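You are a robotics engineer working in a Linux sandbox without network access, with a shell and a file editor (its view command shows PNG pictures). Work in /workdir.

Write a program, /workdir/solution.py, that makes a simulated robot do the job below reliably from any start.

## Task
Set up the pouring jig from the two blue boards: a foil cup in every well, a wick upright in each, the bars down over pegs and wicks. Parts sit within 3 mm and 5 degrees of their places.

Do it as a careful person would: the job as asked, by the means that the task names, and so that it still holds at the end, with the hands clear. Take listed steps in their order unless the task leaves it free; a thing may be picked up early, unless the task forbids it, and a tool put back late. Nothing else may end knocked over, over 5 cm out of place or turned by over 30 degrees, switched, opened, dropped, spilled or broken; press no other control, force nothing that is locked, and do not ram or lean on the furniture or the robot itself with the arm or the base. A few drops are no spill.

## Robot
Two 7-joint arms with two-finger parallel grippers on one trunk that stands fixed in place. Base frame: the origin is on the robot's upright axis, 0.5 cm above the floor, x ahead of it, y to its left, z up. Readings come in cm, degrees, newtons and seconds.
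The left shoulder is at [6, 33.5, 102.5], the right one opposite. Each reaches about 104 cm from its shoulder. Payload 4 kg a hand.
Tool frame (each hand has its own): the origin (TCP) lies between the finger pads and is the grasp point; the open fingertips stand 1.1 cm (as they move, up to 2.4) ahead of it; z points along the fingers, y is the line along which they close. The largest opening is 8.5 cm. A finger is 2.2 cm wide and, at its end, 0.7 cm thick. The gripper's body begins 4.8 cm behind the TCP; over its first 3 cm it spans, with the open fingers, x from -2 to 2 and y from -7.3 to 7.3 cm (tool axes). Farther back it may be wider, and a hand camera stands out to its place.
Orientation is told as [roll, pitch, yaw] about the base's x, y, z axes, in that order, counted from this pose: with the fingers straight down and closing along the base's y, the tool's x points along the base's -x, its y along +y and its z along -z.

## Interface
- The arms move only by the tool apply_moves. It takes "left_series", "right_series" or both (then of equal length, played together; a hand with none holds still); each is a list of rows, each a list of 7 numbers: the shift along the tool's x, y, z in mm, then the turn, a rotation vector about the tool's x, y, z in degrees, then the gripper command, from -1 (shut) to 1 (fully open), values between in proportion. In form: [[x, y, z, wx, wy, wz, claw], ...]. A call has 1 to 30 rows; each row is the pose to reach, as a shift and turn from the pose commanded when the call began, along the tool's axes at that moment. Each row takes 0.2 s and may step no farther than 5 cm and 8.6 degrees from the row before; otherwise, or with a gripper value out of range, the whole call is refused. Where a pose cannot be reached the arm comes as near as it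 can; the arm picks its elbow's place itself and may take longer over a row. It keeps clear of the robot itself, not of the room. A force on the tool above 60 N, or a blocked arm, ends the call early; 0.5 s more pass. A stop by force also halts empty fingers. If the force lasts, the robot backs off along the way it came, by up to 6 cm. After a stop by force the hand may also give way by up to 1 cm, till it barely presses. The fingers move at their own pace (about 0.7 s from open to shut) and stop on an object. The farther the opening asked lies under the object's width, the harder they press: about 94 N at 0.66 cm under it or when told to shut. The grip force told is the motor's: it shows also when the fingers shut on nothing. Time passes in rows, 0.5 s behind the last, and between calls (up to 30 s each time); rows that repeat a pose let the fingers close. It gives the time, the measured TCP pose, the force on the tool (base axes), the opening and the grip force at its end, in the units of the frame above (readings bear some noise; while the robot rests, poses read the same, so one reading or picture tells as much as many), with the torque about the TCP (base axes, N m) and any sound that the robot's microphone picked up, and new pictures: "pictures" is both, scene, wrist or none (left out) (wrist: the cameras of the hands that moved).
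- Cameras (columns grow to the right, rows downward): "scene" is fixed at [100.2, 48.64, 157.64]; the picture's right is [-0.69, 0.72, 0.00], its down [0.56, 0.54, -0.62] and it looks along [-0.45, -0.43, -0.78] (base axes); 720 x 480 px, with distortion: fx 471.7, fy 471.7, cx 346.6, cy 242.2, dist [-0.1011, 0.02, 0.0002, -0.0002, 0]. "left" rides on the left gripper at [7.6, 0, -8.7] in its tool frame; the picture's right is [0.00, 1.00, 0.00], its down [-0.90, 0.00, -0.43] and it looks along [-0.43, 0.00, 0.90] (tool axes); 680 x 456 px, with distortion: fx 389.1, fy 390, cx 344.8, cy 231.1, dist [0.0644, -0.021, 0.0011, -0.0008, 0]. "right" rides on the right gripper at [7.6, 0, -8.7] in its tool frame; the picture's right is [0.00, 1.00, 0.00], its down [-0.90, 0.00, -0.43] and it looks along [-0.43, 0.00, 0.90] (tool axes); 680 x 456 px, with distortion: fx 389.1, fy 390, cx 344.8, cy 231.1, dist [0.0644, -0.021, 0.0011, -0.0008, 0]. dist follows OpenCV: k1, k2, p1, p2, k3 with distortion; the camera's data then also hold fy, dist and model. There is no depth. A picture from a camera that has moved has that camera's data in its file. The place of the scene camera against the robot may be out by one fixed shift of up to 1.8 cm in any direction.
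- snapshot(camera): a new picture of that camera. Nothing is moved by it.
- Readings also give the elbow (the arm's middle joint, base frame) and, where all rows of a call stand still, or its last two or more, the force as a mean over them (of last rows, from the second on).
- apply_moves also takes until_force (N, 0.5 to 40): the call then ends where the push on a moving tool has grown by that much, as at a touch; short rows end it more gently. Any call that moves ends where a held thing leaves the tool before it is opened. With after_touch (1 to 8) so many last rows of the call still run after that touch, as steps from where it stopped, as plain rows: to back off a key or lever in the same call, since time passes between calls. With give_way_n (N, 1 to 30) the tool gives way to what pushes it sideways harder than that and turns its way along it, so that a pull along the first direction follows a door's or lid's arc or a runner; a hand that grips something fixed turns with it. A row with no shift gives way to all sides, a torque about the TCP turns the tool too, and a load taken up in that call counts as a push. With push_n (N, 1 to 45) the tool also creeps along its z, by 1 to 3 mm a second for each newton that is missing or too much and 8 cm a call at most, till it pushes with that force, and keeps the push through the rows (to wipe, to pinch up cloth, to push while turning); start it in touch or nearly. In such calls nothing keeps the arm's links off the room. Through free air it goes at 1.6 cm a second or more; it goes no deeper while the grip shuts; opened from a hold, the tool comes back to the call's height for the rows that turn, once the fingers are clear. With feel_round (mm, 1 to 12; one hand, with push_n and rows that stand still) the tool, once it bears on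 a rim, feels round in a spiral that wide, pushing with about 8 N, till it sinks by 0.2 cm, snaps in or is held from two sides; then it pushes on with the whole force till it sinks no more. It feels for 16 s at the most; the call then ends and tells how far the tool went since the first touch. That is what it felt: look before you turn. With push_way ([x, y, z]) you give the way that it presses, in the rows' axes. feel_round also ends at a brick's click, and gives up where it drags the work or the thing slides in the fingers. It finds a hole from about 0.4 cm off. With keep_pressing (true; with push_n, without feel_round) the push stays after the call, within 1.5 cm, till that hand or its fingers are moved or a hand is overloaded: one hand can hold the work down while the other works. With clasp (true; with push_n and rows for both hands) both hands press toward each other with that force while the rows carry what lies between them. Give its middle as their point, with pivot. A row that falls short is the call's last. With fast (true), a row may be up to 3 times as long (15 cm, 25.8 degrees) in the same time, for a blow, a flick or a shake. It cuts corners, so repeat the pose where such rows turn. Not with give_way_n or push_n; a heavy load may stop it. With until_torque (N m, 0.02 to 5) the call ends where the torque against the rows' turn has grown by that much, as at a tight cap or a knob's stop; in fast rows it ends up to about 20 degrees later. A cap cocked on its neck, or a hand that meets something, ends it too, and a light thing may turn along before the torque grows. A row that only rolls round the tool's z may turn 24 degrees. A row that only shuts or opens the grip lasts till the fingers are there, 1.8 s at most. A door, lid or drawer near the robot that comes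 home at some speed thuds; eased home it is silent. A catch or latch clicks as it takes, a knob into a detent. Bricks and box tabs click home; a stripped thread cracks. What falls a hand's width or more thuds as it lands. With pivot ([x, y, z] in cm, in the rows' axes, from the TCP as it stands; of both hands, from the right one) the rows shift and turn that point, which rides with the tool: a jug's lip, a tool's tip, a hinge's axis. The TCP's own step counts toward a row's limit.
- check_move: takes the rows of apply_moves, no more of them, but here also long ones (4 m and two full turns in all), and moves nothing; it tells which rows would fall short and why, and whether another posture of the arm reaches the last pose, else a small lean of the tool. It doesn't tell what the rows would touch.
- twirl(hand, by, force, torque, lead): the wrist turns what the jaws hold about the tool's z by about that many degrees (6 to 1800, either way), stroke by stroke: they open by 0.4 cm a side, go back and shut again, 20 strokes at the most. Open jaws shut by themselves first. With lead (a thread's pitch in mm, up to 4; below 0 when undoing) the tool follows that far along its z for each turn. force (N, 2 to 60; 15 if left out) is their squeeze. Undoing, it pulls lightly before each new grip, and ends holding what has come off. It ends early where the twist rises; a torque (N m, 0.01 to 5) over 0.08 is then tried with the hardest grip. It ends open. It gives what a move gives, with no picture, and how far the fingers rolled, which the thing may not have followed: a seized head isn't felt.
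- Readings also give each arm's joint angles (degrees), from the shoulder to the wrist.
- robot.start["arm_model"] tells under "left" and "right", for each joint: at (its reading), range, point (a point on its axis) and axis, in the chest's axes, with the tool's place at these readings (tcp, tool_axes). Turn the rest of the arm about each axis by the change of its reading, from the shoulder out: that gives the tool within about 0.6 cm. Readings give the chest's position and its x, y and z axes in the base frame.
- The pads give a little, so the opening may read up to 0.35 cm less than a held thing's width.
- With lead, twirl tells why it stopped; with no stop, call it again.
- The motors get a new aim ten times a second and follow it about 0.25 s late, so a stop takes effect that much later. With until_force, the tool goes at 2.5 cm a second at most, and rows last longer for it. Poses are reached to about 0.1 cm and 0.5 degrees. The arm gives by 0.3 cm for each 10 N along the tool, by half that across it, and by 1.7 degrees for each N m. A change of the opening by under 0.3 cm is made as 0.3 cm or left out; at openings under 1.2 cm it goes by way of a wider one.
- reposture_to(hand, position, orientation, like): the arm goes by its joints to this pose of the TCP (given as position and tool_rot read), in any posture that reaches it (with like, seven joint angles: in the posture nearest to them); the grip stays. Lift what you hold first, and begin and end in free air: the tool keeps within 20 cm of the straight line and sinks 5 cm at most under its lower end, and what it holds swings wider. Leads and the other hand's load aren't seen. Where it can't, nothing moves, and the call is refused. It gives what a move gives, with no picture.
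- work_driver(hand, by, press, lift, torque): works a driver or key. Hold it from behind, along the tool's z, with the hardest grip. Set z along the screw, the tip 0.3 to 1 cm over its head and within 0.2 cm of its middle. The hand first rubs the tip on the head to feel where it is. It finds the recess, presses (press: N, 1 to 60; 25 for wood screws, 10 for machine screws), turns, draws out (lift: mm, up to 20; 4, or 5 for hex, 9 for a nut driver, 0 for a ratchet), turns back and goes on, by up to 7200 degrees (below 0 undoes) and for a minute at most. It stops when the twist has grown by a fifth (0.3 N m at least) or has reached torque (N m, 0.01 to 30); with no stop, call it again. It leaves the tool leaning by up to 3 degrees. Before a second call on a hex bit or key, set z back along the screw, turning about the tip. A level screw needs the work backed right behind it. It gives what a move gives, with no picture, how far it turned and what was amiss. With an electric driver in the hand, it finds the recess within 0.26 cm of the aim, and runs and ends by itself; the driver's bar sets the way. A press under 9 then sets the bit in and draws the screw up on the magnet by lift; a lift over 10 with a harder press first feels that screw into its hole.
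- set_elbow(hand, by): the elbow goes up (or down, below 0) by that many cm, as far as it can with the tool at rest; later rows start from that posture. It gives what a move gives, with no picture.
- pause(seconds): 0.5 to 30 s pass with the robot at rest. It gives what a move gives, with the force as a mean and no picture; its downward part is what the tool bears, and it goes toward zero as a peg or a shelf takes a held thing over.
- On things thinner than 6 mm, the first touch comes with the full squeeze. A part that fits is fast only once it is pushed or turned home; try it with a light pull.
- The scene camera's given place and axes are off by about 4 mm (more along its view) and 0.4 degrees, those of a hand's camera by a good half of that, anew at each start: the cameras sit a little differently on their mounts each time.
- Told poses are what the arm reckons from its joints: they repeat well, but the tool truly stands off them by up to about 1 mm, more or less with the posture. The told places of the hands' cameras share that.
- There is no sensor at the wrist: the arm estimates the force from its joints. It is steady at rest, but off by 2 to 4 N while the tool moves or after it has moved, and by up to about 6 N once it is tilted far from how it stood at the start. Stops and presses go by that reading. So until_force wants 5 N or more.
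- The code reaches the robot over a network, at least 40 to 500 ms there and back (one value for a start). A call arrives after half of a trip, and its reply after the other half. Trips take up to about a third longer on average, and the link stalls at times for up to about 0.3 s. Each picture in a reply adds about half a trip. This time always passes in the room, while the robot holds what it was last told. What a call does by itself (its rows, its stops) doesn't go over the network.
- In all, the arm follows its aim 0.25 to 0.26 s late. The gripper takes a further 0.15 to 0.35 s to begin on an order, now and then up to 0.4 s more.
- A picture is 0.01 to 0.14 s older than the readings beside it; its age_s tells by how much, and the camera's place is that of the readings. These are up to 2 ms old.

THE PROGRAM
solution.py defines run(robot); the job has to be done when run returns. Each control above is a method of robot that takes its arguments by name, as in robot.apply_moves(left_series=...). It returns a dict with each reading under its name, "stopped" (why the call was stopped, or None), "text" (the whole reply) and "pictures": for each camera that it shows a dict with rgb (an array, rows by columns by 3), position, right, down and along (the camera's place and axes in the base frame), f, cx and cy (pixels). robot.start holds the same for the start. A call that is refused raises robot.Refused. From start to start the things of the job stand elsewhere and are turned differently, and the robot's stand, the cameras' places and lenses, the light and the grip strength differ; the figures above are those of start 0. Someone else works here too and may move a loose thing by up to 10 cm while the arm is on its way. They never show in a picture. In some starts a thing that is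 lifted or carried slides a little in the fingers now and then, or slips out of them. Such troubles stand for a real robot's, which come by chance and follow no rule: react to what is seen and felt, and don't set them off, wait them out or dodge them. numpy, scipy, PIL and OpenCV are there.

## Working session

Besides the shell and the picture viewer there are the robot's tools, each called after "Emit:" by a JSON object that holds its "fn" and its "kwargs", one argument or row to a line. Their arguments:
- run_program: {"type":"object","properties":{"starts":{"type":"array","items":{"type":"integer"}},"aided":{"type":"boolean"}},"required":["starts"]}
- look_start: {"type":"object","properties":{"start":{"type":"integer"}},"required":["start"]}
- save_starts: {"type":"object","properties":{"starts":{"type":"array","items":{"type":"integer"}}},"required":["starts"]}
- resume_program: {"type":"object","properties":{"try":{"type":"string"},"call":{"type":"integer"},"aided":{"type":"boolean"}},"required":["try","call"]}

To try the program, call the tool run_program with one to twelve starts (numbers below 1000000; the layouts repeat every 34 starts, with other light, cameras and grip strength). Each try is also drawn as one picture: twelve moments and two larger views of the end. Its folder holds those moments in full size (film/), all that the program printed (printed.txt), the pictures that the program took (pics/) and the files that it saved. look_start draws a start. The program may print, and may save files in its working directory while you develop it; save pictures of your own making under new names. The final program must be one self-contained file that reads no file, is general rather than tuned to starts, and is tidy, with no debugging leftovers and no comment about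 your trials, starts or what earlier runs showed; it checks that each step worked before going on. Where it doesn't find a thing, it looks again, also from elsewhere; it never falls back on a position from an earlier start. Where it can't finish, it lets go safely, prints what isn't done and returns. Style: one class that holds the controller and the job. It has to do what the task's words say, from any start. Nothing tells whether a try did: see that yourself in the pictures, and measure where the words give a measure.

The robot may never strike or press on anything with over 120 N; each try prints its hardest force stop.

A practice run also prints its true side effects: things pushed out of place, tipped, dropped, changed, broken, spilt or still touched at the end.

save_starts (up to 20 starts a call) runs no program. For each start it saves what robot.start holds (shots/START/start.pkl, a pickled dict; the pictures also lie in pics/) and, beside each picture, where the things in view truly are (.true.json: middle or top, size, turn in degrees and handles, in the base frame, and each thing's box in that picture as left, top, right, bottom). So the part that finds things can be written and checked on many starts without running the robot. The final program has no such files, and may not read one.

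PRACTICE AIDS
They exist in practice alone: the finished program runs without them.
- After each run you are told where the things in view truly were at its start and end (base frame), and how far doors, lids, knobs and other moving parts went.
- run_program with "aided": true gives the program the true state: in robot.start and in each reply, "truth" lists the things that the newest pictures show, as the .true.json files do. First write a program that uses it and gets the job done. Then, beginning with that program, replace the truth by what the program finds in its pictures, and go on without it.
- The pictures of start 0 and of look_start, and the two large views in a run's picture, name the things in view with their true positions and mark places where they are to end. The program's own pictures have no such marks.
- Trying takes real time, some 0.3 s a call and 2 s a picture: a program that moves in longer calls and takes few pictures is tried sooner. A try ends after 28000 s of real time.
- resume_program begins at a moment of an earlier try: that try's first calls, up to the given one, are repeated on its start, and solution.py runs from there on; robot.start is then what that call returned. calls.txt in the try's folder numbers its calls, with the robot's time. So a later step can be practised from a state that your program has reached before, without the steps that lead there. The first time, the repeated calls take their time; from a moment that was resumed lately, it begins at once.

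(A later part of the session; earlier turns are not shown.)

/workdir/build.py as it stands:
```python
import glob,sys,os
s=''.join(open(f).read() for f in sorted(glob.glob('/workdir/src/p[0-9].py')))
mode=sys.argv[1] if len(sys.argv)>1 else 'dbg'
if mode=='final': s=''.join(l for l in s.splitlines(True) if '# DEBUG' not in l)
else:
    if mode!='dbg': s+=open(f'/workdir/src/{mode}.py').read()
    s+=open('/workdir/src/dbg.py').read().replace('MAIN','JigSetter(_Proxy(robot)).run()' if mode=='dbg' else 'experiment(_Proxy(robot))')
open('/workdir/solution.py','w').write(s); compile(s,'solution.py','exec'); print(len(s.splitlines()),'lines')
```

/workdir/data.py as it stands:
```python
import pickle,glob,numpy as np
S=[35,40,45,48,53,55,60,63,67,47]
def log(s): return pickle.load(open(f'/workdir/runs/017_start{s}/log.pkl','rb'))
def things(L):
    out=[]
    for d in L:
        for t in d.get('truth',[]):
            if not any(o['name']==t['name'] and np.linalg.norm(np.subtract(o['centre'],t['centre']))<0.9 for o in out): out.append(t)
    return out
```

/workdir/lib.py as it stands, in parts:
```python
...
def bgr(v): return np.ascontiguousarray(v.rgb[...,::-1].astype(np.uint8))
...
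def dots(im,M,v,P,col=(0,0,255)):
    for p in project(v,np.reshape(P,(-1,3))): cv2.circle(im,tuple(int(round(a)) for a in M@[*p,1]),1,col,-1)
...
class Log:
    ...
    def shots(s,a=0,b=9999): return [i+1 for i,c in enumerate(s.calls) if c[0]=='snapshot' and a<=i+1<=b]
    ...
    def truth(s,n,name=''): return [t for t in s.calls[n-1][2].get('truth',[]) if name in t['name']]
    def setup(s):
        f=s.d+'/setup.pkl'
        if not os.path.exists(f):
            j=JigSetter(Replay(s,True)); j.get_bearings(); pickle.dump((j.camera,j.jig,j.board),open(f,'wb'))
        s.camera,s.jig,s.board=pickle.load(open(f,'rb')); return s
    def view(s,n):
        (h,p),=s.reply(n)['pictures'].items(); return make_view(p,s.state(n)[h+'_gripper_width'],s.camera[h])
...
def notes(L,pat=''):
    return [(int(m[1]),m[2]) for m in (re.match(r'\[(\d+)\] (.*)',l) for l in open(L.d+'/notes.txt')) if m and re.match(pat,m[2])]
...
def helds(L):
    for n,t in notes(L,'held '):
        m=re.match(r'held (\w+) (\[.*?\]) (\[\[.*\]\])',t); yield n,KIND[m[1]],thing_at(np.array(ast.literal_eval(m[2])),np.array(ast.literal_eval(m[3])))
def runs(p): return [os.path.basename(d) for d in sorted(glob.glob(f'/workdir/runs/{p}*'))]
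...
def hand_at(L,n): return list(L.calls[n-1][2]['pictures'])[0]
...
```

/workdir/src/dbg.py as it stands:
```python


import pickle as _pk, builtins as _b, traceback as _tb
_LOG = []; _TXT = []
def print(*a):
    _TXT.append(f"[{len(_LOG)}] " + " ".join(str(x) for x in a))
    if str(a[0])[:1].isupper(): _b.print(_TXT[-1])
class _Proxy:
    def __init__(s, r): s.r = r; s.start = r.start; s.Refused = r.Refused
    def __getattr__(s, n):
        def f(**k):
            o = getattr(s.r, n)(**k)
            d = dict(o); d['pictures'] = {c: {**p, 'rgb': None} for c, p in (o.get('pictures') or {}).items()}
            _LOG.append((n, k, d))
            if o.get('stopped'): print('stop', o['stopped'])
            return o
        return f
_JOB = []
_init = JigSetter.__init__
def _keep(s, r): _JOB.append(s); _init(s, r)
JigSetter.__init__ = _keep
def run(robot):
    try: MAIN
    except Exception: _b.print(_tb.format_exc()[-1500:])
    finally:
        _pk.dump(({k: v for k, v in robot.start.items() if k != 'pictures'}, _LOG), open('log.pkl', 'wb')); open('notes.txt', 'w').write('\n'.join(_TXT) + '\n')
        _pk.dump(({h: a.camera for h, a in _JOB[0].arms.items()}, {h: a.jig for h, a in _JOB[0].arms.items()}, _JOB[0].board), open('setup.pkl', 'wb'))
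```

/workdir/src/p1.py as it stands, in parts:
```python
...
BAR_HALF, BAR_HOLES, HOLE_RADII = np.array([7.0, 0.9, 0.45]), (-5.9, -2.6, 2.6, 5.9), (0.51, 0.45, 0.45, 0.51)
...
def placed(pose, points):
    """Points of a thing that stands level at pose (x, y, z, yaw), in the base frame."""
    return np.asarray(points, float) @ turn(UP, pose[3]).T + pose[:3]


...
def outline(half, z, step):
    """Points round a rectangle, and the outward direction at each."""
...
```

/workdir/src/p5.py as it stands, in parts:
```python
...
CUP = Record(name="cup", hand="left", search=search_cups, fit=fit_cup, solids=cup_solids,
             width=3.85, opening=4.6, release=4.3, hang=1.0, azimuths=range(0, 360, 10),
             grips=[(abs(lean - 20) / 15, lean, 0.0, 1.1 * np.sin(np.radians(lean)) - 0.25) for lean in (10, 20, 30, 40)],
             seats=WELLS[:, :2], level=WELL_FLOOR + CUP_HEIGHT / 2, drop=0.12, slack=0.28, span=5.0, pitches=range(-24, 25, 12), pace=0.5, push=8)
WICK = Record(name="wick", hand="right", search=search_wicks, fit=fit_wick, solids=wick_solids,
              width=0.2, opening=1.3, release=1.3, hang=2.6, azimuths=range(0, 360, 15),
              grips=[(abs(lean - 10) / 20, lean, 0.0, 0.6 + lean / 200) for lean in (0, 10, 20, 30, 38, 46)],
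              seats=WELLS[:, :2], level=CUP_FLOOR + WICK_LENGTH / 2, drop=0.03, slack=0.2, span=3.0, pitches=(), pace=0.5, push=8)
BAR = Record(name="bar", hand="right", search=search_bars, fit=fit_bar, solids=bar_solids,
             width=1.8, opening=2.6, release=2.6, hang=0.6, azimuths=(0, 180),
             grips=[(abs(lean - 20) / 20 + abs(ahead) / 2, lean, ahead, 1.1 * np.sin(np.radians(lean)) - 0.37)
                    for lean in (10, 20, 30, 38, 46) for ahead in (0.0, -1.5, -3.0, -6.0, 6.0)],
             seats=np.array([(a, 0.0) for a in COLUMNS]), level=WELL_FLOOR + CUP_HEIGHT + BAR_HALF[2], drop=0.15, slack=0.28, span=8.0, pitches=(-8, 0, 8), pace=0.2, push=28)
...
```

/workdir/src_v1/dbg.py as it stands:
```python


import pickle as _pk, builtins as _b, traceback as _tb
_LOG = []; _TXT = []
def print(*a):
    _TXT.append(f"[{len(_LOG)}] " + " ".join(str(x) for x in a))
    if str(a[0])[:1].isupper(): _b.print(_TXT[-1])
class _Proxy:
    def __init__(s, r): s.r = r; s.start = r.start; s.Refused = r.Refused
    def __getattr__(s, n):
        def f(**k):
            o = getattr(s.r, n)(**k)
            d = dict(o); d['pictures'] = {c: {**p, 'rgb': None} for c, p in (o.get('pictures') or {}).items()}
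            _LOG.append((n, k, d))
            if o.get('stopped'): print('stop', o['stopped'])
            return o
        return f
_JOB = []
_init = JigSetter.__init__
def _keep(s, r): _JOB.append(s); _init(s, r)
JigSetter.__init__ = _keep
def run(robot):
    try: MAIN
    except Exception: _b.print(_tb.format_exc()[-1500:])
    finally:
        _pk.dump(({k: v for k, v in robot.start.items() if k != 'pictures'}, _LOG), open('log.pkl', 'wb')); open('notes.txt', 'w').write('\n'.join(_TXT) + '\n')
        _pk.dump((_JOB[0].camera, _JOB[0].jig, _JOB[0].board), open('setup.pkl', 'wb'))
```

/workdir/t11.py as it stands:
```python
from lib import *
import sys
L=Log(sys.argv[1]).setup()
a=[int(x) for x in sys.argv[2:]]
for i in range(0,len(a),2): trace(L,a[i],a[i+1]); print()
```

Emit:
{"fn": "resume_program", "kwargs": {
  "try": "031_start190",
  "call": 737,
  "aided": true
}}

```text
start 190: the program ran to its end; ended at 1697 s after 370 calls; force stops 0; side effects: none; picture: runs/038_start190/film.png
truly, at the start (base frame, cm): pouring jig middle [65.9, 9.6, 79.6], turned -93.0 degrees; pleated foil cup middle [74.3, 45.7, 78.4], turned -179.0 degrees; pleated foil cup middle [58.3, 36.2, 78.4], turned -68.0 degrees; pleated foil cup middle [58.2, 29.4, 78.4], turned -45.0 degrees; pleated foil cup middle [63.7, 43.0, 78.4], turned -88.0 degrees; pleated foil cup middle [57.5, 44.6, 78.4], turned 139.0 degrees; pleated foil cup middle [68.7, 27.5, 78.4], turned -97.0 degrees; pleated foil cup middle [71.6, 39.3, 78.4], turned 47.0 degrees; pleated foil cup middle [75.1, 27.7, 78.2], turned 180.0 degrees; long straight wick middle [62.1, -16.6, 79.4], turned -58.0 degrees; long straight wick middle [69.6, -12.8, 79.4], turned 8.0 degrees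; long straight wick middle [71.1, -34.7, 78.6], turned -77.0 degrees; long straight wick middle [61.6, -11.7, 79.4], turned -90.0 degrees; long straight wick middle [73.2, -7.1, 78.6], turned -138.0 degrees; long straight wick middle [52.4, -32.9, 78.6], turned -83.0 degrees; long straight wick middle [52.8, -25.1, 78.6], turned 7.0 degrees
truly, at the end (base frame, cm): pouring jig middle [65.8, 9.9, 79.6], turned -93.0 degrees; pleated foil cup middle [68.8, 18.4, 79.0], turned 158.0 degrees; pleated foil cup middle [68.0, 1.0, 79.0], turned -152.0 degrees; pleated foil cup middle [68.6, 12.7, 79.0], turned -108.0 degrees; pleated foil cup middle [68.3, 7.0, 79.0], turned -151.0 degrees; pleated foil cup middle [62.8, 1.4, 79.0], turned 155.0 degrees; pleated foil cup middle [63.4, 12.9, 79.0], turned -121.0 degrees; pleated foil cup middle [63.1, 7.3, 79.0], turned 12.0 degrees; pleated foil cup middle [63.7, 18.7, 79.0], turned 157.0 degrees; long straight wick middle [63.6, 18.8, 80.2], turned -83.0 degrees; long straight wick middle [68.6, 12.7, 80.2], turned 33.0 degrees; long straight wick middle [68.1, 1.0, 80.2], turned -40.0 degrees; long straight wick middle [68.9, 18.5, 80.2], turned -48.0 degrees; long straight wick middle [63.4, 12.9, 80.2], turned -113.0 degrees; long straight wick middle [63.2, 7.2, 80.2], turned 134.0 degrees; long straight wick middle [68.3, 6.9, 80.2], turned 16.0 degrees
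[267] Looking again: the bar is not in the fingers.
```

```bash
cd /workdir && grep -v "sits cup\|unwind\|held\|slid" runs/038_start190/notes.txt | awk '!/sits (wick|bar) [0-9] 5/' | cut -c1-170; tail -24 runs/038_start190/notes.txt | grep "sits .* 5 " | awk '{printf "%s ", $0; if (NR%3==0) print ""}' | sed 's/\[3[0-9]*\] sits //g'
```

```text
[86] survey wick [([61.8, 17.7, 79.6], 72, 0.65), ([70.1, 6.1, 80.0], 50, 0.65)]
[104] survey wick [([70.1, 6.1, 80.0], 50, 0.65), ([61.7, 17.7, 79.6], 76, 0.64)]
[112] approach bar [65.67  6.88 80.31] 0.88 [ 0.02 -0.01 -0.04] 0.88 20
[126] put bar [0.09 0.07 0.  ] [0.2, 1.4, 0.1]
[150] survey wick [([62.8, 6.2, 80.2], 0, 1.0)]
[158] approach wick [62.83  6.24 80.19] 0.56 [0.01 0.01 0.  ] 0.81 10
[167] put wick [ 0.07  0.13 -0.06] [0.3, 1.3, 0.2]
[171] sits wick 4 1 [0.09 0.16 0.  ] 0.0 0.39
[193] survey wick [([63.2, 7.3, 80.2], 0, 1.0), ([70.0, 20.3, 79.5], 77, 0.7)]
[201] approach wick [63.17  7.35 80.19] 0.63 [-0.12 -0.04  0.  ] 0.5 10
[210] put wick [ 0.1   0.13 -0.01] [2.5, 2.0, 1.0]
[215] sits wick 4 1 [0.01 0.16 0.  ] 0.0 0.69
[237] survey bar [([63.0, -20.0, 78.9], 0, 0.95), ([62.5, -30.3, 78.9], 0, 0.9), ([64.8, 4.2, 79.8], 22, 0.61)]
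[259] survey bar [([63.0, -20.0, 78.9], 0, 0.93), ([62.4, -30.3, 78.9], 0, 0.87), ([64.8, 4.2, 79.8], 22, 0.61)]
[267] Looking again: the bar is not in the fingers.
[292] survey bar [([63.0, -20.0, 78.9], 0, 0.96), ([62.5, -30.3, 78.9], 0, 0.89), ([64.9, 4.3, 79.3], 0, 0.88)]
[300] approach bar [64.87  4.32 79.3 ] 0.92 [ 0.04  0.02 -0.07] 0.95 38
[309] put bar [-0.01  0.1   0.02] [1.5, 0.3, 0.0]
[313] sits bar 2 1 [-0.03  0.02 -0.03] 0.5 0.96
[321] approach bar [ 63.01 -20.    78.91] 0.93 [-0.15  0.01 -0.41] 0.7 20
[331] put bar [ 0.01  0.   -0.03] [-0.2, 0.9, 2.4]
[335] sits bar 3 1 [-0.02  0.06 -0.06] 1.2 0.94
[343] approach bar [ 62.46 -30.33  78.9 ] 0.91 [-0.01 -0.01 -0.  ] 0.86 20
[352] put bar [ 0.02  0.01 -0.13] [1.3, 2.1, 1.0]
[357] sits bar 1 1 [-0.01  0.04 -0.03] 0.8 0.95
bar 0 5 [-0.02  0.01 -0.02] 0.0 0.92 bar 1 5 [-0.01 -0.03 -0.  ] 0.1 0.9 bar 2 5 [-0.01 -0.   -0.01] 0.1 0.91 
bar 3 5 [0.05 0.01 0.01] 0.4 0.87 wick 0 5 [-0.03  0.02  0.  ] 0.0 1.0 wick 1 5 [0.   0.05 0.  ] 0.0 1.0 
wick 2 5 [ 0.02 -0.1   0.  ] 0.0 1.0 wick 3 5 [0.04 0.05 0.  ] 0.0 1.0 wick 4 5 [0.08 0.08 0.  ] 0.0 1.0 
wick 5 5 [0.07 0.03 0.  ] 0.0 1.0 wick 6 5 [-0.04  0.03  0.  ] 0.0 1.0 wick 7 5 [ 0.12 -0.11  0.  ] 0.0 1.0 
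cup 0 5 [-0.   -0.05  0.02] 0.5 0.62 cup 1 5 [-0.03 -0.03  0.01] 0.2 0.64 cup 2 5 [ 0.03 -0.08  0.01] 0.5 0.67 
cup 3 5 [ 0.06 -0.01  0.01] 0.3 0.7 cup 4 5 [-0.    0.14  0.01] 1.7 0.66 cup 5 5 [0.05 0.09 0.01] 0.5 0.69 
cup 6 5 [-0.02  0.03  0.01] 2.1 0.7 cup 7 5 [ 0.06 -0.11 -0.  ] 0.9 0.73 
```

```bash
cd /workdir && python3 build.py && cp -r src src_bak7
```

```text
1639 lines
```

Emit:
{"fn": "run_program", "kwargs": {
  "starts": [195,197,198,199,200,201,202,227,228],
  "aided": true
}}

```text
start 195: the program ran to its end; ended at 1409 s after 856 calls; force stops 0; side effects: none; picture: runs/039_start195/film.png
truly, at the start (base frame, cm): pouring jig middle [54.2, 12.0, 77.9], turned -75.0 degrees; pleated foil cup middle [44.2, 44.6, 76.6], turned -110.0 degrees; pleated foil cup middle [48.6, 36.2, 76.8], turned -61.0 degrees; pleated foil cup middle [49.4, 29.5, 76.8], turned -38.0 degrees; pleated foil cup middle [53.4, 47.5, 76.6], turned -46.0 degrees; pleated foil cup middle [55.2, 37.0, 76.8], turned 8.0 degrees; pleated foil cup middle [55.9, 30.2, 76.8], turned 31.0 degrees; pleated foil cup middle [66.3, 35.5, 76.4], turned 75.0 degrees; pleated foil cup middle [61.9, 47.7, 76.8], turned -92.0 degrees; long straight wick middle [59.6, -14.6, 77.7], turned 161.0 degrees; long straight wick middle [64.0, -7.1, 77.7], turned -129.0 degrees; long straight wick middle [56.8, -10.0, 77.7], turned 5.0 degrees; long straight wick middle [56.0, -15.2, 77.7], turned -36.0 degrees; long straight wick middle [69.4, -15.5, 77.7], turned -177.0 degrees; long straight wick middle [52.7, -23.1, 76.9], turned 99.0 degrees; long straight wick middle [69.5, -3.1, 76.9], turned -102.0 degrees
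truly, at the end (base frame, cm): pouring jig middle [61.6, 11.5, 77.9], turned -75.0 degrees; pleated foil cup middle [58.4, 13.6, 77.4], turned -127.0 degrees; pleated foil cup middle [63.4, 14.9, 77.4], turned 15.0 degrees; pleated foil cup middle [61.1, 2.4, 77.4], turned 48.0 degrees; pleated foil cup middle [56.9, 19.3, 77.4], turned 119.0 degrees; pleated foil cup middle [59.8, 8.1, 77.4], turned -56.0 degrees; pleated foil cup middle [64.7, 9.3, 77.4], turned -43.0 degrees; pleated foil cup middle [61.9, 20.5, 77.4], turned 40.0 degrees; pleated foil cup middle [66.3, 3.7, 77.4], turned -98.0 degrees; long straight wick middle [58.3, 13.6, 78.5], turned -114.0 degrees; long straight wick middle [56.9, 19.2, 78.5], turned 19.0 degrees; wooden wick bar middle [60.9, 14.3, 78.6], turned 15.0 degrees; wooden wick bar middle [62.3, 8.7, 78.6], turned 15.0 degrees; wooden wick bar middle [59.4, 19.9, 78.6], turned 15.0 degrees; wooden wick bar middle [63.8, 3.1, 78.6], turned 15.0 degrees; charger cable middle [64.2, 74.6, 75.5]
[548] Looking again: the wick is not in the fingers.
[672] Looking again: the wick is not in the fingers.

start 197: the program ran to its end; ended at 1058 s after 696 calls; force stops 0; side effects: none; picture: runs/039_start197/film.png
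truly, at the start (base frame, cm): pouring jig middle [66.0, 5.6, 78.3], turned -89.0 degrees; pleated foil cup middle [52.2, 43.2, 76.8], turned -23.0 degrees; pleated foil cup middle [52.1, 34.1, 76.7], turned -2.0 degrees; pleated foil cup middle [53.4, 25.8, 76.9], turned 14.0 degrees; pleated foil cup middle [58.7, 41.9, 77.1], turned 119.0 degrees; pleated foil cup middle [63.2, 33.3, 77.1], turned 6.0 degrees; pleated foil cup middle [63.7, 26.5, 77.1], turned 29.0 degrees; pleated foil cup middle [71.0, 42.2, 77.1], turned 58.0 degrees; pleated foil cup middle [71.2, 24.6, 77.1], turned -157.0 degrees; long straight wick middle [55.4, -18.0, 77.3], turned -4.0 degrees; long straight wick middle [61.3, -20.8, 78.1], turned 16.0 degrees; long straight wick middle [66.7, -19.9, 78.1], turned -170.0 degrees; long straight wick middle [68.2, -16.4, 78.1], turned 62.0 degrees; long straight wick middle [63.9, -9.5, 77.3], turned -63.0 degrees; long straight wick middle [74.0, -9.4, 77.3], turned 153.0 degrees; long straight wick middle [59.3, -9.7, 77.3], turned 4.0 degrees
truly, at the end (base frame, cm): pouring jig middle [66.1, 5.6, 78.3], turned -89.0 degrees; pleated foil cup middle [68.4, 14.4, 77.7], turned 26.0 degrees; pleated foil cup middle [63.5, 2.6, 77.7], turned -129.0 degrees; pleated foil cup middle [63.5, 8.5, 77.7], turned 124.0 degrees; pleated foil cup middle [63.6, -3.1, 77.7], turned 151.0 degrees; pleated foil cup middle [68.6, 8.6, 77.7], turned 27.0 degrees; pleated foil cup middle [68.7, 2.9, 77.7], turned 40.0 degrees; pleated foil cup middle [68.8, -3.0, 77.7], turned 19.0 degrees; pleated foil cup middle [63.3, 14.3, 77.7], turned -166.0 degrees; long straight wick middle [68.8, 2.8, 78.9], turned 142.0 degrees; long straight wick middle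 [63.6, 2.6, 78.9], turned -41.0 degrees; long straight wick middle [68.9, -3.0, 78.9], turned 5.0 degrees; wooden wick bar middle [66.1, 8.5, 79.0], turned 1.0 degrees; wooden wick bar middle [66.2, 2.7, 79.0], turned 1.0 degrees; wooden wick bar middle [65.9, 14.3, 79.0], turned 1.0 degrees; wooden wick bar middle [66.3, -3.1, 79.0], turned 2.0 degrees
[428] Looking again: the wick is not in the fingers.

start 198: the program ran to its end; ended at 1394 s after 700 calls; force stops 0; side effects: none; picture: runs/039_start198/film.png
truly, at the start (base frame, cm): pouring jig middle [58.5, 11.7, 79.0], turned -86.0 degrees; pleated foil cup middle [45.4, 45.1, 77.8], turned -53.0 degrees; pleated foil cup middle [48.0, 37.6, 77.8], turned -60.0 degrees; pleated foil cup middle [48.8, 30.9, 77.8], turned -37.0 degrees; pleated foil cup middle [58.8, 49.7, 77.6], turned -115.0 degrees; pleated foil cup middle [54.5, 38.4, 77.8], turned 9.0 degrees; pleated foil cup middle [65.7, 30.0, 77.7], turned 103.0 degrees; pleated foil cup middle [64.5, 42.6, 77.6], turned 93.0 degrees; pleated foil cup middle [58.3, 31.0, 77.8], turned 6.0 degrees; long straight wick middle [47.2, -7.8, 76.6], turned 99.0 degrees; long straight wick middle [67.6, -3.0, 78.0], turned 118.0 degrees; long straight wick middle [51.1, -12.1, 78.8], turned -151.0 degrees; long straight wick middle [65.2, -31.8, 78.0], turned -153.0 degrees; long straight wick middle [60.4, -4.8, 78.8], turned 109.0 degrees; long straight wick middle [55.2, -3.5, 78.0], turned 128.0 degrees; long straight wick middle [49.3, -18.0, 78.0], turned 42.0 degrees
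truly, at the end (base frame, cm): pouring jig middle [58.5, 11.8, 79.0], turned -86.0 degrees; pleated foil cup middle [60.5, 20.6, 78.4], turned 172.0 degrees; pleated foil cup middle [61.3, 9.0, 78.4], turned -6.0 degrees; pleated foil cup middle [56.6, 2.8, 78.4], turned 27.0 degrees; pleated foil cup middle [55.7, 14.4, 78.4], turned 71.0 degrees; pleated foil cup middle [56.1, 8.7, 78.4], turned -67.0 degrees; pleated foil cup middle [55.3, 20.2, 78.4], turned -41.0 degrees; pleated foil cup middle [61.7, 3.2, 78.4], turned 56.0 degrees; pleated foil cup middle [60.9, 14.9, 78.4], turned -40.0 degrees; long straight wick middle [56.2, 8.7, 79.6], turned 98.0 degrees; long straight wick middle [60.5, 20.5, 79.6], turned 114.0 degrees; long straight wick middle [55.6, 14.5, 79.6], turned 150.0 degrees; wooden wick bar middle [57.9, 20.5, 79.7], turned 4.0 degrees; wooden wick bar middle [58.3, 14.6, 79.7], turned 4.0 degrees; wooden wick bar middle [58.7, 8.9, 79.7], turned 5.0 degrees; wooden wick bar middle [59.1, 3.1, 79.7], turned 4.0 degrees

start 199: the program ran to its end; ended at 1051 s after 681 calls; force stops 0; side effects: none; picture: runs/039_start199/film.png
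truly, at the start (base frame, cm): pouring jig middle [59.4, -0.3, 79.0], turned -6.0 degrees; pleated foil cup middle [50.7, 35.7, 77.8], turned -81.0 degrees; pleated foil cup middle [51.7, 29.0, 77.8], turned -58.0 degrees; pleated foil cup middle [51.0, 20.7, 77.8], turned -177.0 degrees; pleated foil cup middle [57.2, 36.7, 77.8], turned -12.0 degrees; pleated foil cup middle [63.1, 28.1, 77.8], turned 8.0 degrees; pleated foil cup middle [64.2, 21.2, 77.8], turned -97.0 degrees; pleated foil cup middle [64.3, 34.4, 77.8], turned 57.0 degrees; pleated foil cup middle [69.5, 28.3, 77.5], turned -70.0 degrees; long straight wick middle [52.9, -15.8, 78.0], turned -90.0 degrees; long straight wick middle [65.2, -25.7, 78.8], turned 69.0 degrees; long straight wick middle [63.0, -18.3, 78.8], turned -98.0 degrees; long straight wick middle [56.3, -26.6, 78.8], turned 140.0 degrees; long straight wick middle [54.6, -44.0, 78.0], turned -170.0 degrees; long straight wick middle [58.7, -16.1, 78.0], turned 134.0 degrees; long straight wick middle [51.8, -39.0, 78.0], turned -51.0 degrees
truly, at the end (base frame, cm): pouring jig middle [59.4, -0.3, 79.0], turned -7.0 degrees; pleated foil cup middle [56.1, -2.7, 78.4], turned -76.0 degrees; pleated foil cup middle [68.2, 1.2, 78.4], turned -73.0 degrees; pleated foil cup middle [50.3, -2.0, 78.4], turned 60.0 degrees; pleated foil cup middle [56.7, 2.5, 78.4], turned -38.0 degrees; pleated foil cup middle [67.7, -4.0, 78.4], turned -78.0 degrees; pleated foil cup middle [50.9, 3.2, 78.4], turned -134.0 degrees; pleated foil cup middle [62.0, -3.3, 78.4], turned -31.0 degrees; pleated foil cup middle [62.4, 1.8, 78.4], turned -135.0 degrees; long straight wick middle [56.1, -2.7, 79.6], turned -72.0 degrees; long straight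 wick middle [67.7, -3.9, 79.6], turned 155.0 degrees; wooden wick bar middle [68.0, -1.4, 79.7], turned 83.0 degrees; wooden wick bar middle [62.3, -0.6, 79.7], turned 83.0 degrees; wooden wick bar middle [56.5, 0.0, 79.7], turned 83.0 degrees; wooden wick bar middle [50.7, 0.6, 79.7], turned 84.0 degrees

start 200: the program ran to its end; ended at 1244 s after 692 calls; force stops 0; side effects: none; picture: runs/039_start200/film.png
truly, at the start (base frame, cm): pouring jig middle [65.5, -9.1, 79.2], turned -95.0 degrees; pleated foil cup middle [56.8, 29.2, 77.7], turned -94.0 degrees; pleated foil cup middle [59.6, 17.9, 78.1], turned -73.0 degrees; pleated foil cup middle [57.6, 8.2, 78.1], turned 93.0 degrees; pleated foil cup middle [64.9, 29.1, 77.7], turned 10.0 degrees; pleated foil cup middle [66.1, 17.2, 78.1], turned -4.0 degrees; pleated foil cup middle [65.4, 10.5, 78.1], turned 19.0 degrees; pleated foil cup middle [73.0, 19.9, 78.1], turned 42.0 degrees; pleated foil cup middle [73.8, 9.2, 78.1], turned -25.0 degrees; long straight wick middle [71.6, -35.3, 78.2], turned -29.0 degrees; long straight wick middle [60.1, -23.3, 76.8], turned 20.0 degrees; long straight wick middle [66.9, -53.2, 78.2], turned 46.0 degrees; long straight wick middle [54.6, -34.7, 79.0], turned 10.0 degrees; long straight wick middle [59.6, -29.0, 79.0], turned 45.0 degrees; long straight wick middle [67.4, -24.6, 78.2], turned 147.0 degrees; long straight wick middle [52.7, -23.2, 78.2], turned 52.0 degrees
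truly, at the end (base frame, cm): pouring jig middle [65.5, -9.0, 79.2], turned -95.0 degrees; pleated foil cup middle [62.2, -17.4, 78.7], turned 162.0 degrees; pleated foil cup middle [68.4, -6.4, 78.7], turned -128.0 degrees; pleated foil cup middle [67.9, -12.2, 78.7], turned 49.0 degrees; pleated foil cup middle [63.2, -5.8, 78.7], turned -43.0 degrees; pleated foil cup middle [68.9, -0.5, 78.7], turned -29.0 degrees; pleated foil cup middle [67.4, -17.9, 78.7], turned -16.0 degrees; pleated foil cup middle [63.7, 0.0, 78.7], turned -24.0 degrees; pleated foil cup middle [62.7, -11.6, 78.7], turned -40.0 degrees; long straight wick middle [67.3, -17.9, 79.8], turned 109.0 degrees; long straight wick middle [68.3, -6.3, 79.8], turned 70.0 degrees; long straight wick middle [63.1, -5.9, 79.8], turned 156.0 degrees; long straight wick middle [62.2, -17.5, 79.8], turned 45.0 degrees; wooden wick bar middle [65.7, -6.1, 79.9], turned -5.0 degrees; wooden wick bar middle [65.2, -11.9, 79.9], turned -5.0 degrees; wooden wick bar middle [66.3, -0.4, 79.9], turned -5.0 degrees
[111] Looking again: the cup is not in the fingers as it was taken.

start 201: the program ran to its end; ended at 1031 s after 589 calls; force stops 0; side effects: none; picture: runs/039_start201/film.png
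truly, at the start (base frame, cm): pouring jig middle [69.1, 5.5, 79.5], turned -85.0 degrees; pleated foil cup middle [58.8, 40.3, 78.4], turned 0.0 degrees; pleated foil cup middle [57.0, 32.5, 78.4], turned -64.0 degrees; pleated foil cup middle [55.7, 24.8, 78.4], turned -139.0 degrees; pleated foil cup middle [67.4, 43.7, 78.2], turned 63.0 degrees; pleated foil cup middle [67.0, 37.1, 78.4], turned 84.0 degrees; pleated foil cup middle [62.7, 24.3, 78.4], turned -17.0 degrees; pleated foil cup middle [71.0, 23.5, 78.4], turned -96.0 degrees; pleated foil cup middle [64.8, 31.0, 78.4], turned -155.0 degrees; long straight wick middle [68.5, -14.8, 79.3], turned -6.0 degrees; long straight wick middle [77.2, -13.5, 79.3], turned -120.0 degrees; long straight wick middle [63.2, -21.9, 79.3], turned -125.0 degrees; long straight wick middle [59.8, -18.6, 78.5], turned 143.0 degrees; long straight wick middle [64.8, -9.9, 78.5], turned -163.0 degrees; long straight wick middle [59.2, -11.0, 78.5], turned 174.0 degrees; long straight wick middle [74.0, -14.3, 79.3], turned 54.0 degrees
truly, at the end (base frame, cm): pouring jig middle [69.1, 5.5, 79.5], turned -85.0 degrees; pleated foil cup middle [66.7, 2.3, 79.0], turned -61.0 degrees; pleated foil cup middle [71.9, 2.7, 79.0], turned -139.0 degrees; pleated foil cup middle [66.2, 8.1, 79.0], turned 166.0 degrees; pleated foil cup middle [65.7, 13.9, 79.0], turned 9.0 degrees; pleated foil cup middle [67.3, -3.5, 79.0], turned 70.0 degrees; pleated foil cup middle [72.4, -3.0, 79.0], turned -63.0 degrees; pleated foil cup middle [71.0, 14.3, 79.0], turned -111.0 degrees; pleated foil cup middle [71.4, 8.5, 79.0], turned 162.0 degrees; long straight wick middle [71.4, 8.6, 80.1], turned 14.0 degrees; long straight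 wick middle [65.8, 13.9, 80.1], turned -143.0 degrees; long straight wick middle [72.3, -3.0, 80.1], turned 178.0 degrees; wooden wick bar middle [68.9, 8.3, 80.2], turned 5.0 degrees; wooden wick bar middle [69.4, 2.6, 80.2], turned 5.0 degrees; wooden wick bar middle [68.4, 14.2, 80.2], turned 5.0 degrees; wooden wick bar middle [69.9, -3.2, 80.2], turned 5.0 degrees

start 202: the program ran to its end; ended at 1285 s after 799 calls; force stops 0; side effects: none; picture: runs/039_start202/film.png
truly, at the start (base frame, cm): pouring jig middle [68.2, 12.1, 79.2], turned -87.0 degrees; pleated foil cup middle [54.5, 45.2, 77.9], turned 43.0 degrees; pleated foil cup middle [58.3, 38.2, 78.1], turned -64.0 degrees; pleated foil cup middle [59.6, 28.9, 78.1], turned -93.0 degrees; pleated foil cup middle [70.2, 50.1, 77.8], turned -69.0 degrees; pleated foil cup middle [68.1, 37.9, 78.1], turned -138.0 degrees; pleated foil cup middle [69.5, 28.0, 77.9], turned 84.0 degrees; pleated foil cup middle [75.9, 31.5, 77.8], turned 43.0 degrees; pleated foil cup middle [63.4, 45.2, 78.1], turned 1.0 degrees; long straight wick middle [67.9, -4.8, 79.0], turned 40.0 degrees; long straight wick middle [70.6, -31.7, 78.2], turned 106.0 degrees; long straight wick middle [71.4, -6.0, 79.0], turned 81.0 degrees; long straight wick middle [58.1, -18.9, 78.2], turned -146.0 degrees; long straight wick middle [61.9, -11.9, 79.0], turned 32.0 degrees; long straight wick middle [62.5, -3.0, 78.2], turned 13.0 degrees; long straight wick middle [56.3, -10.6, 76.9], turned -83.0 degrees
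truly, at the end (base frame, cm): pouring jig middle [68.1, 12.1, 79.2], turned -87.0 degrees; pleated foil cup middle [65.7, 9.1, 78.7], turned -106.0 degrees; pleated foil cup middle [70.4, 21.0, 78.7], turned -131.0 degrees; pleated foil cup middle [70.9, 9.5, 78.7], turned -61.0 degrees; pleated foil cup middle [65.9, 3.3, 78.7], turned -108.0 degrees; pleated foil cup middle [70.6, 15.2, 78.7], turned -165.0 degrees; pleated foil cup middle [65.4, 14.9, 78.7], turned 137.0 degrees; pleated foil cup middle [65.1, 20.8, 78.7], turned 27.0 degrees; pleated foil cup middle [71.2, 3.6, 78.7], turned -68.0 degrees; long straight wick middle [65.1, 20.7, 79.8], turned 55.0 degrees; long straight wick middle [70.9, 9.4, 79.8], turned 95.0 degrees; long straight wick middle [66.0, 3.4, 79.8], turned 15.0 degrees; wooden wick bar middle [67.7, 20.8, 79.9], turned 3.0 degrees; wooden wick bar middle [68.5, 3.4, 79.9], turned 2.0 degrees; wooden wick bar middle [68.2, 9.3, 79.9], turned 2.0 degrees; wooden wick bar middle [67.9, 15.1, 79.9], turned 2.0 degrees
[426] Looking again: something is in the way beside a wick.
solution.py:65: RuntimeWarning: invalid value encountered in divide
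  return v / np.linalg.norm(v, axis=-1, keepdims=True)

start 227: the program ran to its end; ended at 1010 s after 705 calls; force stops 0; side effects: none; picture: runs/039_start227/film.png
truly, at the start (base frame, cm): pouring jig middle [66.3, -5.7, 79.4], turned -93.0 degrees; pleated foil cup middle [62.3, 29.7, 78.2], turned 115.0 degrees; pleated foil cup middle [58.5, 21.8, 78.2], turned -80.0 degrees; pleated foil cup middle [56.7, 13.7, 78.2], turned -101.0 degrees; pleated foil cup middle [73.0, 29.6, 78.0], turned -81.0 degrees; pleated foil cup middle [65.0, 20.3, 78.2], turned -11.0 degrees; pleated foil cup middle [63.4, 13.7, 78.2], turned 12.0 degrees; pleated foil cup middle [72.2, 22.1, 78.2], turned 35.0 degrees; pleated foil cup middle [71.7, 12.2, 78.2], turned -162.0 degrees; long straight wick middle [61.4, -21.3, 78.4], turned -21.0 degrees; long straight wick middle [70.6, -21.1, 78.4], turned -9.0 degrees; long straight wick middle [65.2, -25.1, 79.2], turned 17.0 degrees; long straight wick middle [68.0, -31.7, 79.2], turned -60.0 degrees; long straight wick middle [54.0, -35.1, 78.4], turned 158.0 degrees; long straight wick middle [54.3, -20.8, 78.4], turned -99.0 degrees; long straight wick middle [73.3, -30.5, 78.4], turned 166.0 degrees
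truly, at the end (base frame, cm): pouring jig middle [66.3, -5.7, 79.4], turned -93.0 degrees; pleated foil cup middle [69.3, 2.9, 78.8], turned 62.0 degrees; pleated foil cup middle [69.1, -2.9, 78.8], turned -142.0 degrees; pleated foil cup middle [68.8, -8.7, 78.8], turned -154.0 degrees; pleated foil cup middle [64.1, 3.1, 78.8], turned -128.0 degrees; pleated foil cup middle [63.6, -8.4, 78.8], turned -40.0 degrees; pleated foil cup middle [63.4, -14.3, 78.8], turned 0.0 degrees; pleated foil cup middle [68.5, -14.5, 78.8], turned 3.0 degrees; pleated foil cup middle [63.9, -2.6, 78.8], turned -175.0 degrees; long straight wick middle [63.6, -8.4, 80.0], turned -6.0 degrees; long straight wick middle [63.8, -2.6, 80.0], turned 3.0 degrees; long straight wick middle [68.8, -8.6, 80.0], turned 31.0 degrees; long straight wick middle [63.3, -14.3, 80.0], turned -101.0 degrees; long straight wick middle [64.1, 3.2, 80.0], turned 144.0 degrees; wooden wick bar middle [65.8, -14.4, 80.1], turned -2.0 degrees; wooden wick bar middle [66.4, -2.8, 80.1], turned -3.0 degrees
[567] Looking again: a bar caught on something on its way down.

start 228: the program ran to its end; ended at 1293 s after 721 calls; force stops 0; side effects: none; picture: runs/039_start228/film.png
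truly, at the start (base frame, cm): pouring jig middle [71.0, 12.5, 77.8], turned -91.0 degrees; pleated foil cup middle [60.5, 48.3, 76.7], turned 152.0 degrees; pleated foil cup middle [60.9, 40.0, 76.7], turned -61.0 degrees; pleated foil cup middle [62.9, 32.4, 76.7], turned -41.0 degrees; pleated foil cup middle [68.9, 46.3, 76.7], turned -18.0 degrees; pleated foil cup middle [69.2, 39.5, 76.7], turned 5.0 degrees; pleated foil cup middle [69.5, 32.7, 76.7], turned 28.0 degrees; pleated foil cup middle [77.5, 49.8, 76.7], turned 67.0 degrees; pleated foil cup middle [77.3, 30.6, 76.7], turned -77.0 degrees; long straight wick middle [73.6, -13.5, 77.6], turned 72.0 degrees; long straight wick middle [68.2, -7.7, 77.6], turned 76.0 degrees; long straight wick middle [59.4, -15.5, 76.8], turned -28.0 degrees; long straight wick middle [59.3, -6.0, 76.8], turned 35.0 degrees; long straight wick middle [70.4, -32.8, 75.5], turned 157.0 degrees; long straight wick middle [74.1, -7.1, 77.6], turned 56.0 degrees; long straight wick middle [76.1, -31.1, 76.8], turned 97.0 degrees
truly, at the end (base frame, cm): pouring jig middle [71.0, 12.5, 77.8], turned -91.0 degrees; pleated foil cup middle [73.8, 15.3, 77.3], turned 171.0 degrees; pleated foil cup middle [73.6, 9.6, 77.3], turned -132.0 degrees; pleated foil cup middle [68.6, 21.2, 77.3], turned -22.0 degrees; pleated foil cup middle [68.3, 3.9, 77.3], turned -38.0 degrees; pleated foil cup middle [68.5, 15.5, 77.3], turned -27.0 degrees; pleated foil cup middle [73.4, 3.8, 77.3], turned -4.0 degrees; pleated foil cup middle [73.9, 21.2, 77.3], turned 46.0 degrees; pleated foil cup middle [68.4, 9.7, 77.3], turned -97.0 degrees; long straight wick middle [73.9, 21.1, 78.4], turned 66.0 degrees; long straight wick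 middle [68.5, 15.5, 78.4], turned 52.0 degrees; long straight wick middle [68.3, 3.9, 78.4], turned 116.0 degrees; long straight wick middle [68.7, 21.2, 78.4], turned 33.0 degrees; long straight wick middle [73.4, 3.7, 78.4], turned 139.0 degrees; long straight wick middle [68.4, 9.7, 78.4], turned 50.0 degrees; wooden wick bar middle [70.7, 3.8, 78.5], turned -2.0 degrees
[165] Looking again: the cup is not in the fingers as it was taken.
[619] Looking again: the bar is not in the fingers as it was taken.
```

```bash
cd /workdir && cat > t55.py <<'EOF'
# end precision by the truth of the last pictures
from lib import *
import sys
for r in [r for p in sys.argv[1:] for r in runs(p)]:
    L=Log(r).setup(); T={}
    for n in L.shots()[-5:]:
        for t in L.truth(n): T[t['name'],tuple(t.get('centre',()))]=t
    J=[t for (k,_),t in T.items() if k=='pouring jig'][-1]; h=hand_at(L,L.shots()[-1]); jig=np.r_[J['centre'][:2],J['foot_top_z'][0],L.jig[h][3]]; o=[]
    for kind,name in ((CUP,'pleated foil cup'),(WICK,'long straight wick'),(BAR,'wooden wick bar')):
        P=[t for (k,_),t in T.items() if k==name]; e=[]
        for s in kind.seats:
            q=placed(jig,[*s,kind.level]); t=min(P,key=lambda t:np.linalg.norm(t['centre']-q)); e.append((np.linalg.norm((t['centre']-q)[:2]),abs(t['centre'][2]-q[2]),t['tilt']))
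        e=np.array(e); e=e[e[:,0]<2.5]; o.append(f'{kind.name}({len(e)}) {e.max(0)}')
    print(r,*o)
EOF
python3 t55.py 039; python3 t11.py 039_start227 553 573 | cut -c1-175; python3 t11.py 039_start202 420 428 | cut -c1-175
```

```text
553 r 2 8.5 [ 62.7  -35.46  85.77] [  0.  20. 178.] F [-2. -0.  2.] w 8.52 0.1 
554 pic
     approach bar [ 63.49 -35.49  78.64] 0.91 [-0.01 -0.01  0.04] 0.91 20
555 r 1 2.6 [ 62.69 -35.46  85.77] [  0.  20. 178.] F [-2. -0.  2.] w 2.64 0.0 
556 r 14 2.6 [ 62.64 -35.48  81.01] [  0.  20. 178.] F [-3. -1.  0.] w 2.64 0.1 
557 r 1 1.2 [ 62.64 -35.48  81.02] [  0.  20. 178.] F [-2. -1.  0.] w 1.8 41.3 
558 r 6 1.2 [ 62.66 -35.48  86.45] [  0.  20. 178.] F [-1. -1.  2.] w 1.8 41.4 
559 r 14 1.2 [65.64  3.07 86.23] [  0.  20. 178.] F [-2. -0.  2.] w 1.8 41.8 
560 r 2 1.2 [65.65  3.05 86.23] [  0.  20. 178.] F [-2. -0.  1.] w 1.8 42.1 
561 r 6 1.2 [65.68  3.04 98.26] [  0.  20. 178.] F [-2.  1.  2.] w 1.8 41.1 
562 r 1 4.25 [ 57.54  -8.94 107.39] [  0.  20. 178.] F [-2.  0.  1.] w 1.8 42.1 
     unwind right [-0. -0.  0.] [ 35.  23.   6.  75.   9.  65. -34.]
563 r 10 1.2 [65.99  3.1  86.24] [ -0.  20. 177.] F [-3. -0.  2.] w 1.8 41.2 
564 pic
     held bar [66.87, 3.11, 83.87] [[0.9987, 0.0503, -0.0097], [-0.0504, 0.9987, -0.0042], [0.0094, 0.0047, 0.9999]]
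     slid [66.86  3.07 83.96] 0.2 0.89
565 r 2 1.2 [65.98  3.11 86.31] [ -0.  20. 178.] F [-3.  0.  2.] w 1.8 41.8 
566 r 17 1.2 [65.9   3.05 84.63] [ -0.  20. 177.] F [-11.  -7.  21.] w 1.8 42.0 
567 r 2 1.2 [65.9   3.05 84.63] [ -0.  20. 178.] F [-11.  -7.  21.] w 1.8 41.5 
     put bar [ 0.08 -0.01  2.1 ] [-11.3, -7.1, 21.0]
     Looking again: a bar caught on something on its way down.
568 r 3 1.2 [66.    3.11 84.88] [ -0.  20. 178.] F [-2. -1.  2.] w 1.8 41.9 
569 r 2 1.2 [66.    3.12 84.91] [ -0.  20. 178.] F [-2. -1.  2.] w 1.8 41.9 
570 r 3 1.2 [65.99  3.12 86.3 ] [ -0.  20. 178.] F [-2. -0.  1.] w 1.8 41.7 
571 r 14 1.2 [ 62.61 -35.52  86.32] [  1.  20. 178.] F [-2. -0.  1.] w 1.8 41.5 
572 r 2 1.2 [ 62.61 -35.5   86.32] [  1.  20. 178.] F [-2. -0.  1.] w 1.8 41.9 
573 r 21 1.2 [ 62.6  -35.44  82.16] [  1.  20. 178.] F [-2.  1.  2.] w 1.8 40.8 

420 r 9 8.5 [ 55.24 -10.57  85.  ] [  -0.   56. -179.] F [1. 2. 4.] w 8.51 0.0 
421 r 6 8.5 [ 55.19 -10.63  97.08] [  -0.   56. -179.] F [-2.  1.  1.] w 8.51 0.1 
422 r 1 4.25 [ 75.24 -12.73 119.2 ] [   0.   56. -179.] F [1. 1. 2.] w 8.51 0.1 
     unwind right [ 0. -0.  0.] [ 30.  23.   9.  75.  28.  32. -39.]
423 r 11 8.5 [ 55.38 -10.66  84.94] [  -0.   56. -179.] F [1. 2. 1.] w 8.51 0.1 
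424 pic
     approach wick [ 56.18 -10.62  76.73] 0.92 [0.12 0.13 0.02] 0.97 56
425 r 1 1.3 [ 55.42 -10.64  84.97] [  -0.   56. -179.] F [1. 2. 1.] w 1.32 0.5 
426 r 18 1.3 [ 55.38 -10.62  78.97] [  -0.   56. -179.] F [-1.  3.  4.] w 1.32 0.0 stopped in row 18 (right hand): the force on the tool change
     Looking again: something is in the way beside a wick.
427 r 1 1.82 [ 55.37 -10.62  78.96] [  -0.   56. -179.] F [-0.  2.  3.] w 1.82 0.0 
428 r 7 1.82 [ 55.38 -10.67  85.04] [  -0.   56. -179.] F [-0.  2.  1.] w 1.82 0.1 
Traceback (most recent call last):
  File "/workdir/t55.py", line 12, in <module>
    q=placed(jig,[*s,kind.level]); t=min(P,key=lambda t:np.linalg.norm(t['centre']-q)); e.append((np.linalg.norm((t['centre']-q)[:2]),abs(t['centre'][2]-q[2]),t['tilt']))
                                     ~~~^^^^^^^^^^^^^^^^^^^^^^^^^^^^^^^^^^^^^^^^^^^^^^
ValueError: min() iterable argument is empty
```

```bash
cd /workdir && python3 - <<'EOF'
from lib import *
L=Log('039_start227').setup()
print({t['name'] for n in L.shots()[-5:] for t in L.truth(n)})
for n in (564,L.shots(574,600)[1]):
    print(n,[(t['name'][-8:],t['centre'],t['tilt'],t['yaw']) for t in L.truth(n) if 'centre' in t and (abs(t['centre'][1]-3)<1.5 and 'cup' not in t['name'] or 'jig' in t['name'])])
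for m,t in notes(L,'sits wick [01] 5'):
    if 520<m<620: print(m,t)
print([t for m,t in notes(L,'slid|put') if 600<m<630]); print(L.jig)
print(L.calls[565][1]['right_series'][-1], L.calls[565][2]['right_wrist_torque'], L.calls[564][2]['right_wrist_torque'])
ims=[bgr(L.view(564))]
L=Log('039_start228').setup()
for n,k,p in helds(L):
    if n in (619,):
        v=L.view(L.shots(1,n)[-1]); im=bgr(v); dots(im,np.eye(2,3),v,p.middle+outline(BAR_HALF,.45,1.2)[0]@p.axes.T); ims.append(im)
print([t for m,t in notes(L,'slid|approach') if 610<m<620 or 140<m<166])
ims.append(bgr(L.view(L.shots(1,165)[-1])))
L=Log('039_start200').setup(); ims.append(bgr(L.view(L.shots(1,111)[-1]))); print([t for m,t in notes(L,'slid|approach') if 80<m<112])
ims=[cv2.resize(i,None,fx=.75,fy=.75) for i in ims]
cv2.imwrite('v.png',np.vstack([np.hstack(ims[:2]),np.hstack(ims[2:])]))
EOF
```

```text
{'long straight wick', 'pleated foil cup', 'pouring jig'}
564 [('ring jig', [66.3, -5.7, 79.4], 0, -93.0), ('ght wick', [69.3, 3.0, 80.0], 0, -175.0)]
582 [('ring jig', [66.3, -5.7, 79.4], 0, -93.0), ('ght wick', [69.3, 3.0, 80.0], 0, -175.0)]
534 sits wick 0 5 [0.04 0.09 0.  ] 0.0 0.86
534 sits wick 1 5 [0.02 0.18 0.  ] 0.0 0.74
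588 sits wick 0 5 [0.03 0.11 0.  ] 0.0 0.83
588 sits wick 1 5 [0.02 0.2  0.  ] 0.0 0.81
['slid [66.67  3.02 84.1 ] 0.8 0.88', 'put bar [-0.03 -0.05  0.05] [-1.2, -0.4, -0.1]']
{'left': array([ 66.2 ,  -5.84,  76.61, -92.65]), 'right': array([ 66.33,  -5.66,  76.65, -92.46])}
[-10.449549367132338, -1.7045423456925881e-16, 28.695058892605495, 0.0, 0.0, 0.0, -0.7176470588235293] [-0.18, 0.19, 0.16] [-0.09, -0.2, -0.03]
['approach cup [62.96 32.33 76.63] 1.0 [-0.02  0.01  0.03] 1.0 19', 'slid [74.24 21.04 82.78] 0.1 0.24', 'slid [70.99 15.6  81.98] 0.7 0.45']
['approach cup [73.07 19.93 78.06] 1.0 [0.02 0.04 0.07] 0.94 19', 'slid [ 67.33 -11.72  84.2 ] 0.3 0.27']Traceback (most recent call last):
  File "<stdin>", line 19, in <module>
    return _nx.concatenate(arrs, 0, dtype=dtype, casting=casting)
           ~~~~~~~~~~~~~~~^^^^^^^^^^^^^^^^^^^^^^^^^^^^^^^^^^^^^^^
ValueError: all the input array dimensions except for the concatenation axis must match exactly, but along dimension 1, the array at index 0 has size 1020 and the array at index 1 has size 510
```

```bash
cd /workdir && python3 - <<'EOF'
from lib import *
L=Log('039_start227').setup()
ims=[bgr(L.view(564))]
L=Log('039_start228').setup()
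for n,k,p in helds(L):
    if 605<n<620:
        v=L.view(L.shots(1,n)[-1]); im=bgr(v); dots(im,np.eye(2,3),v,p.middle+outline(BAR_HALF,.45,1.2)[0]@p.axes.T); ims.append(im)
ims.append(bgr(L.view(L.shots(1,165)[-1])))
L=Log('039_start200').setup(); ims.append(bgr(L.view(L.shots(1,111)[-1])))
ims=[cv2.resize(i,None,fx=.75,fy=.75) for i in ims]
cv2.imwrite('v.png',np.vstack([np.hstack(ims[:2]),np.hstack(ims[2:])]))
EOF
sed -i 's/for n in L.shots()\[-5:\]:/for n in L.shots()[-6:]:/; s/        for s in kind.seats:/        for s in kind.seats[:8*bool(P)]:/; s/e=np.array(e); e=e/e=np.array(e or [[0,0,0]]); e=e/' t55.py; python3 t55.py 039; grep "slid\|held bar" runs/039_start228/notes.txt | tail -10 | cut -c1-60
```

```text
039_start195 cup(8) [0.18 0.   0.  ] wick(7) [0.14 0.03 0.  ] bar(1) [0 0 0]
039_start197 cup(8) [0.15 0.   0.  ] wick(7) [0.08 0.07 0.  ] bar(1) [0 0 0]
039_start198 cup(8) [0.15 0.   0.  ] wick(7) [0.17 0.07 0.  ] bar(1) [0 0 0]
039_start199 cup(8) [0.23 0.   0.  ] wick(7) [0.19 0.07 0.  ] bar(1) [0 0 0]
039_start200 cup(8) [0.11 0.   0.  ] wick(7) [0.07 0.03 0.  ] bar(1) [0 0 0]
039_start201 cup(8) [0.14 0.   0.  ] wick(7) [0.11 0.07 0.  ] bar(1) [0 0 0]
039_start202 cup(8) [0.18 0.   0.  ] wick(7) [0.14 0.03 0.  ] bar(1) [0 0 0]
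039_start227 cup(8) [0.12 0.   0.  ] wick(7) [0.14 0.07 0.  ] bar(1) [0 0 0]
039_start228 cup(8) [0.15 0.   0.  ] wick(7) [0.15 0.03 0.  ] bar(1) [0 0 0]
[594] held bar [71.24, 21.16, 82.67] [[-0.9996, -0.0283, -0.
[594] slid [71.25 21.17 82.71] 0.7 0.83
[616] held bar [70.99, 15.54, 82.49] [[-0.9996, -0.0269, 0.0
[616] slid [70.99 15.6  81.98] 0.7 0.45
[658] held bar [71.2, 15.47, 82.54] [[-0.9997, -0.0258, -0.0
[658] slid [71.21 15.43 82.67] 0.3 0.76
[679] held bar [71.05, 9.63, 82.62] [[-0.9996, -0.0282, 0.0]
[679] slid [70.98  9.56 82.64] 0.4 0.91
[700] held bar [70.85, 3.93, 82.56] [[0.9996, 0.0281, -0.003
[700] slid [70.86  3.86 82.63] 0.3 0.93
```

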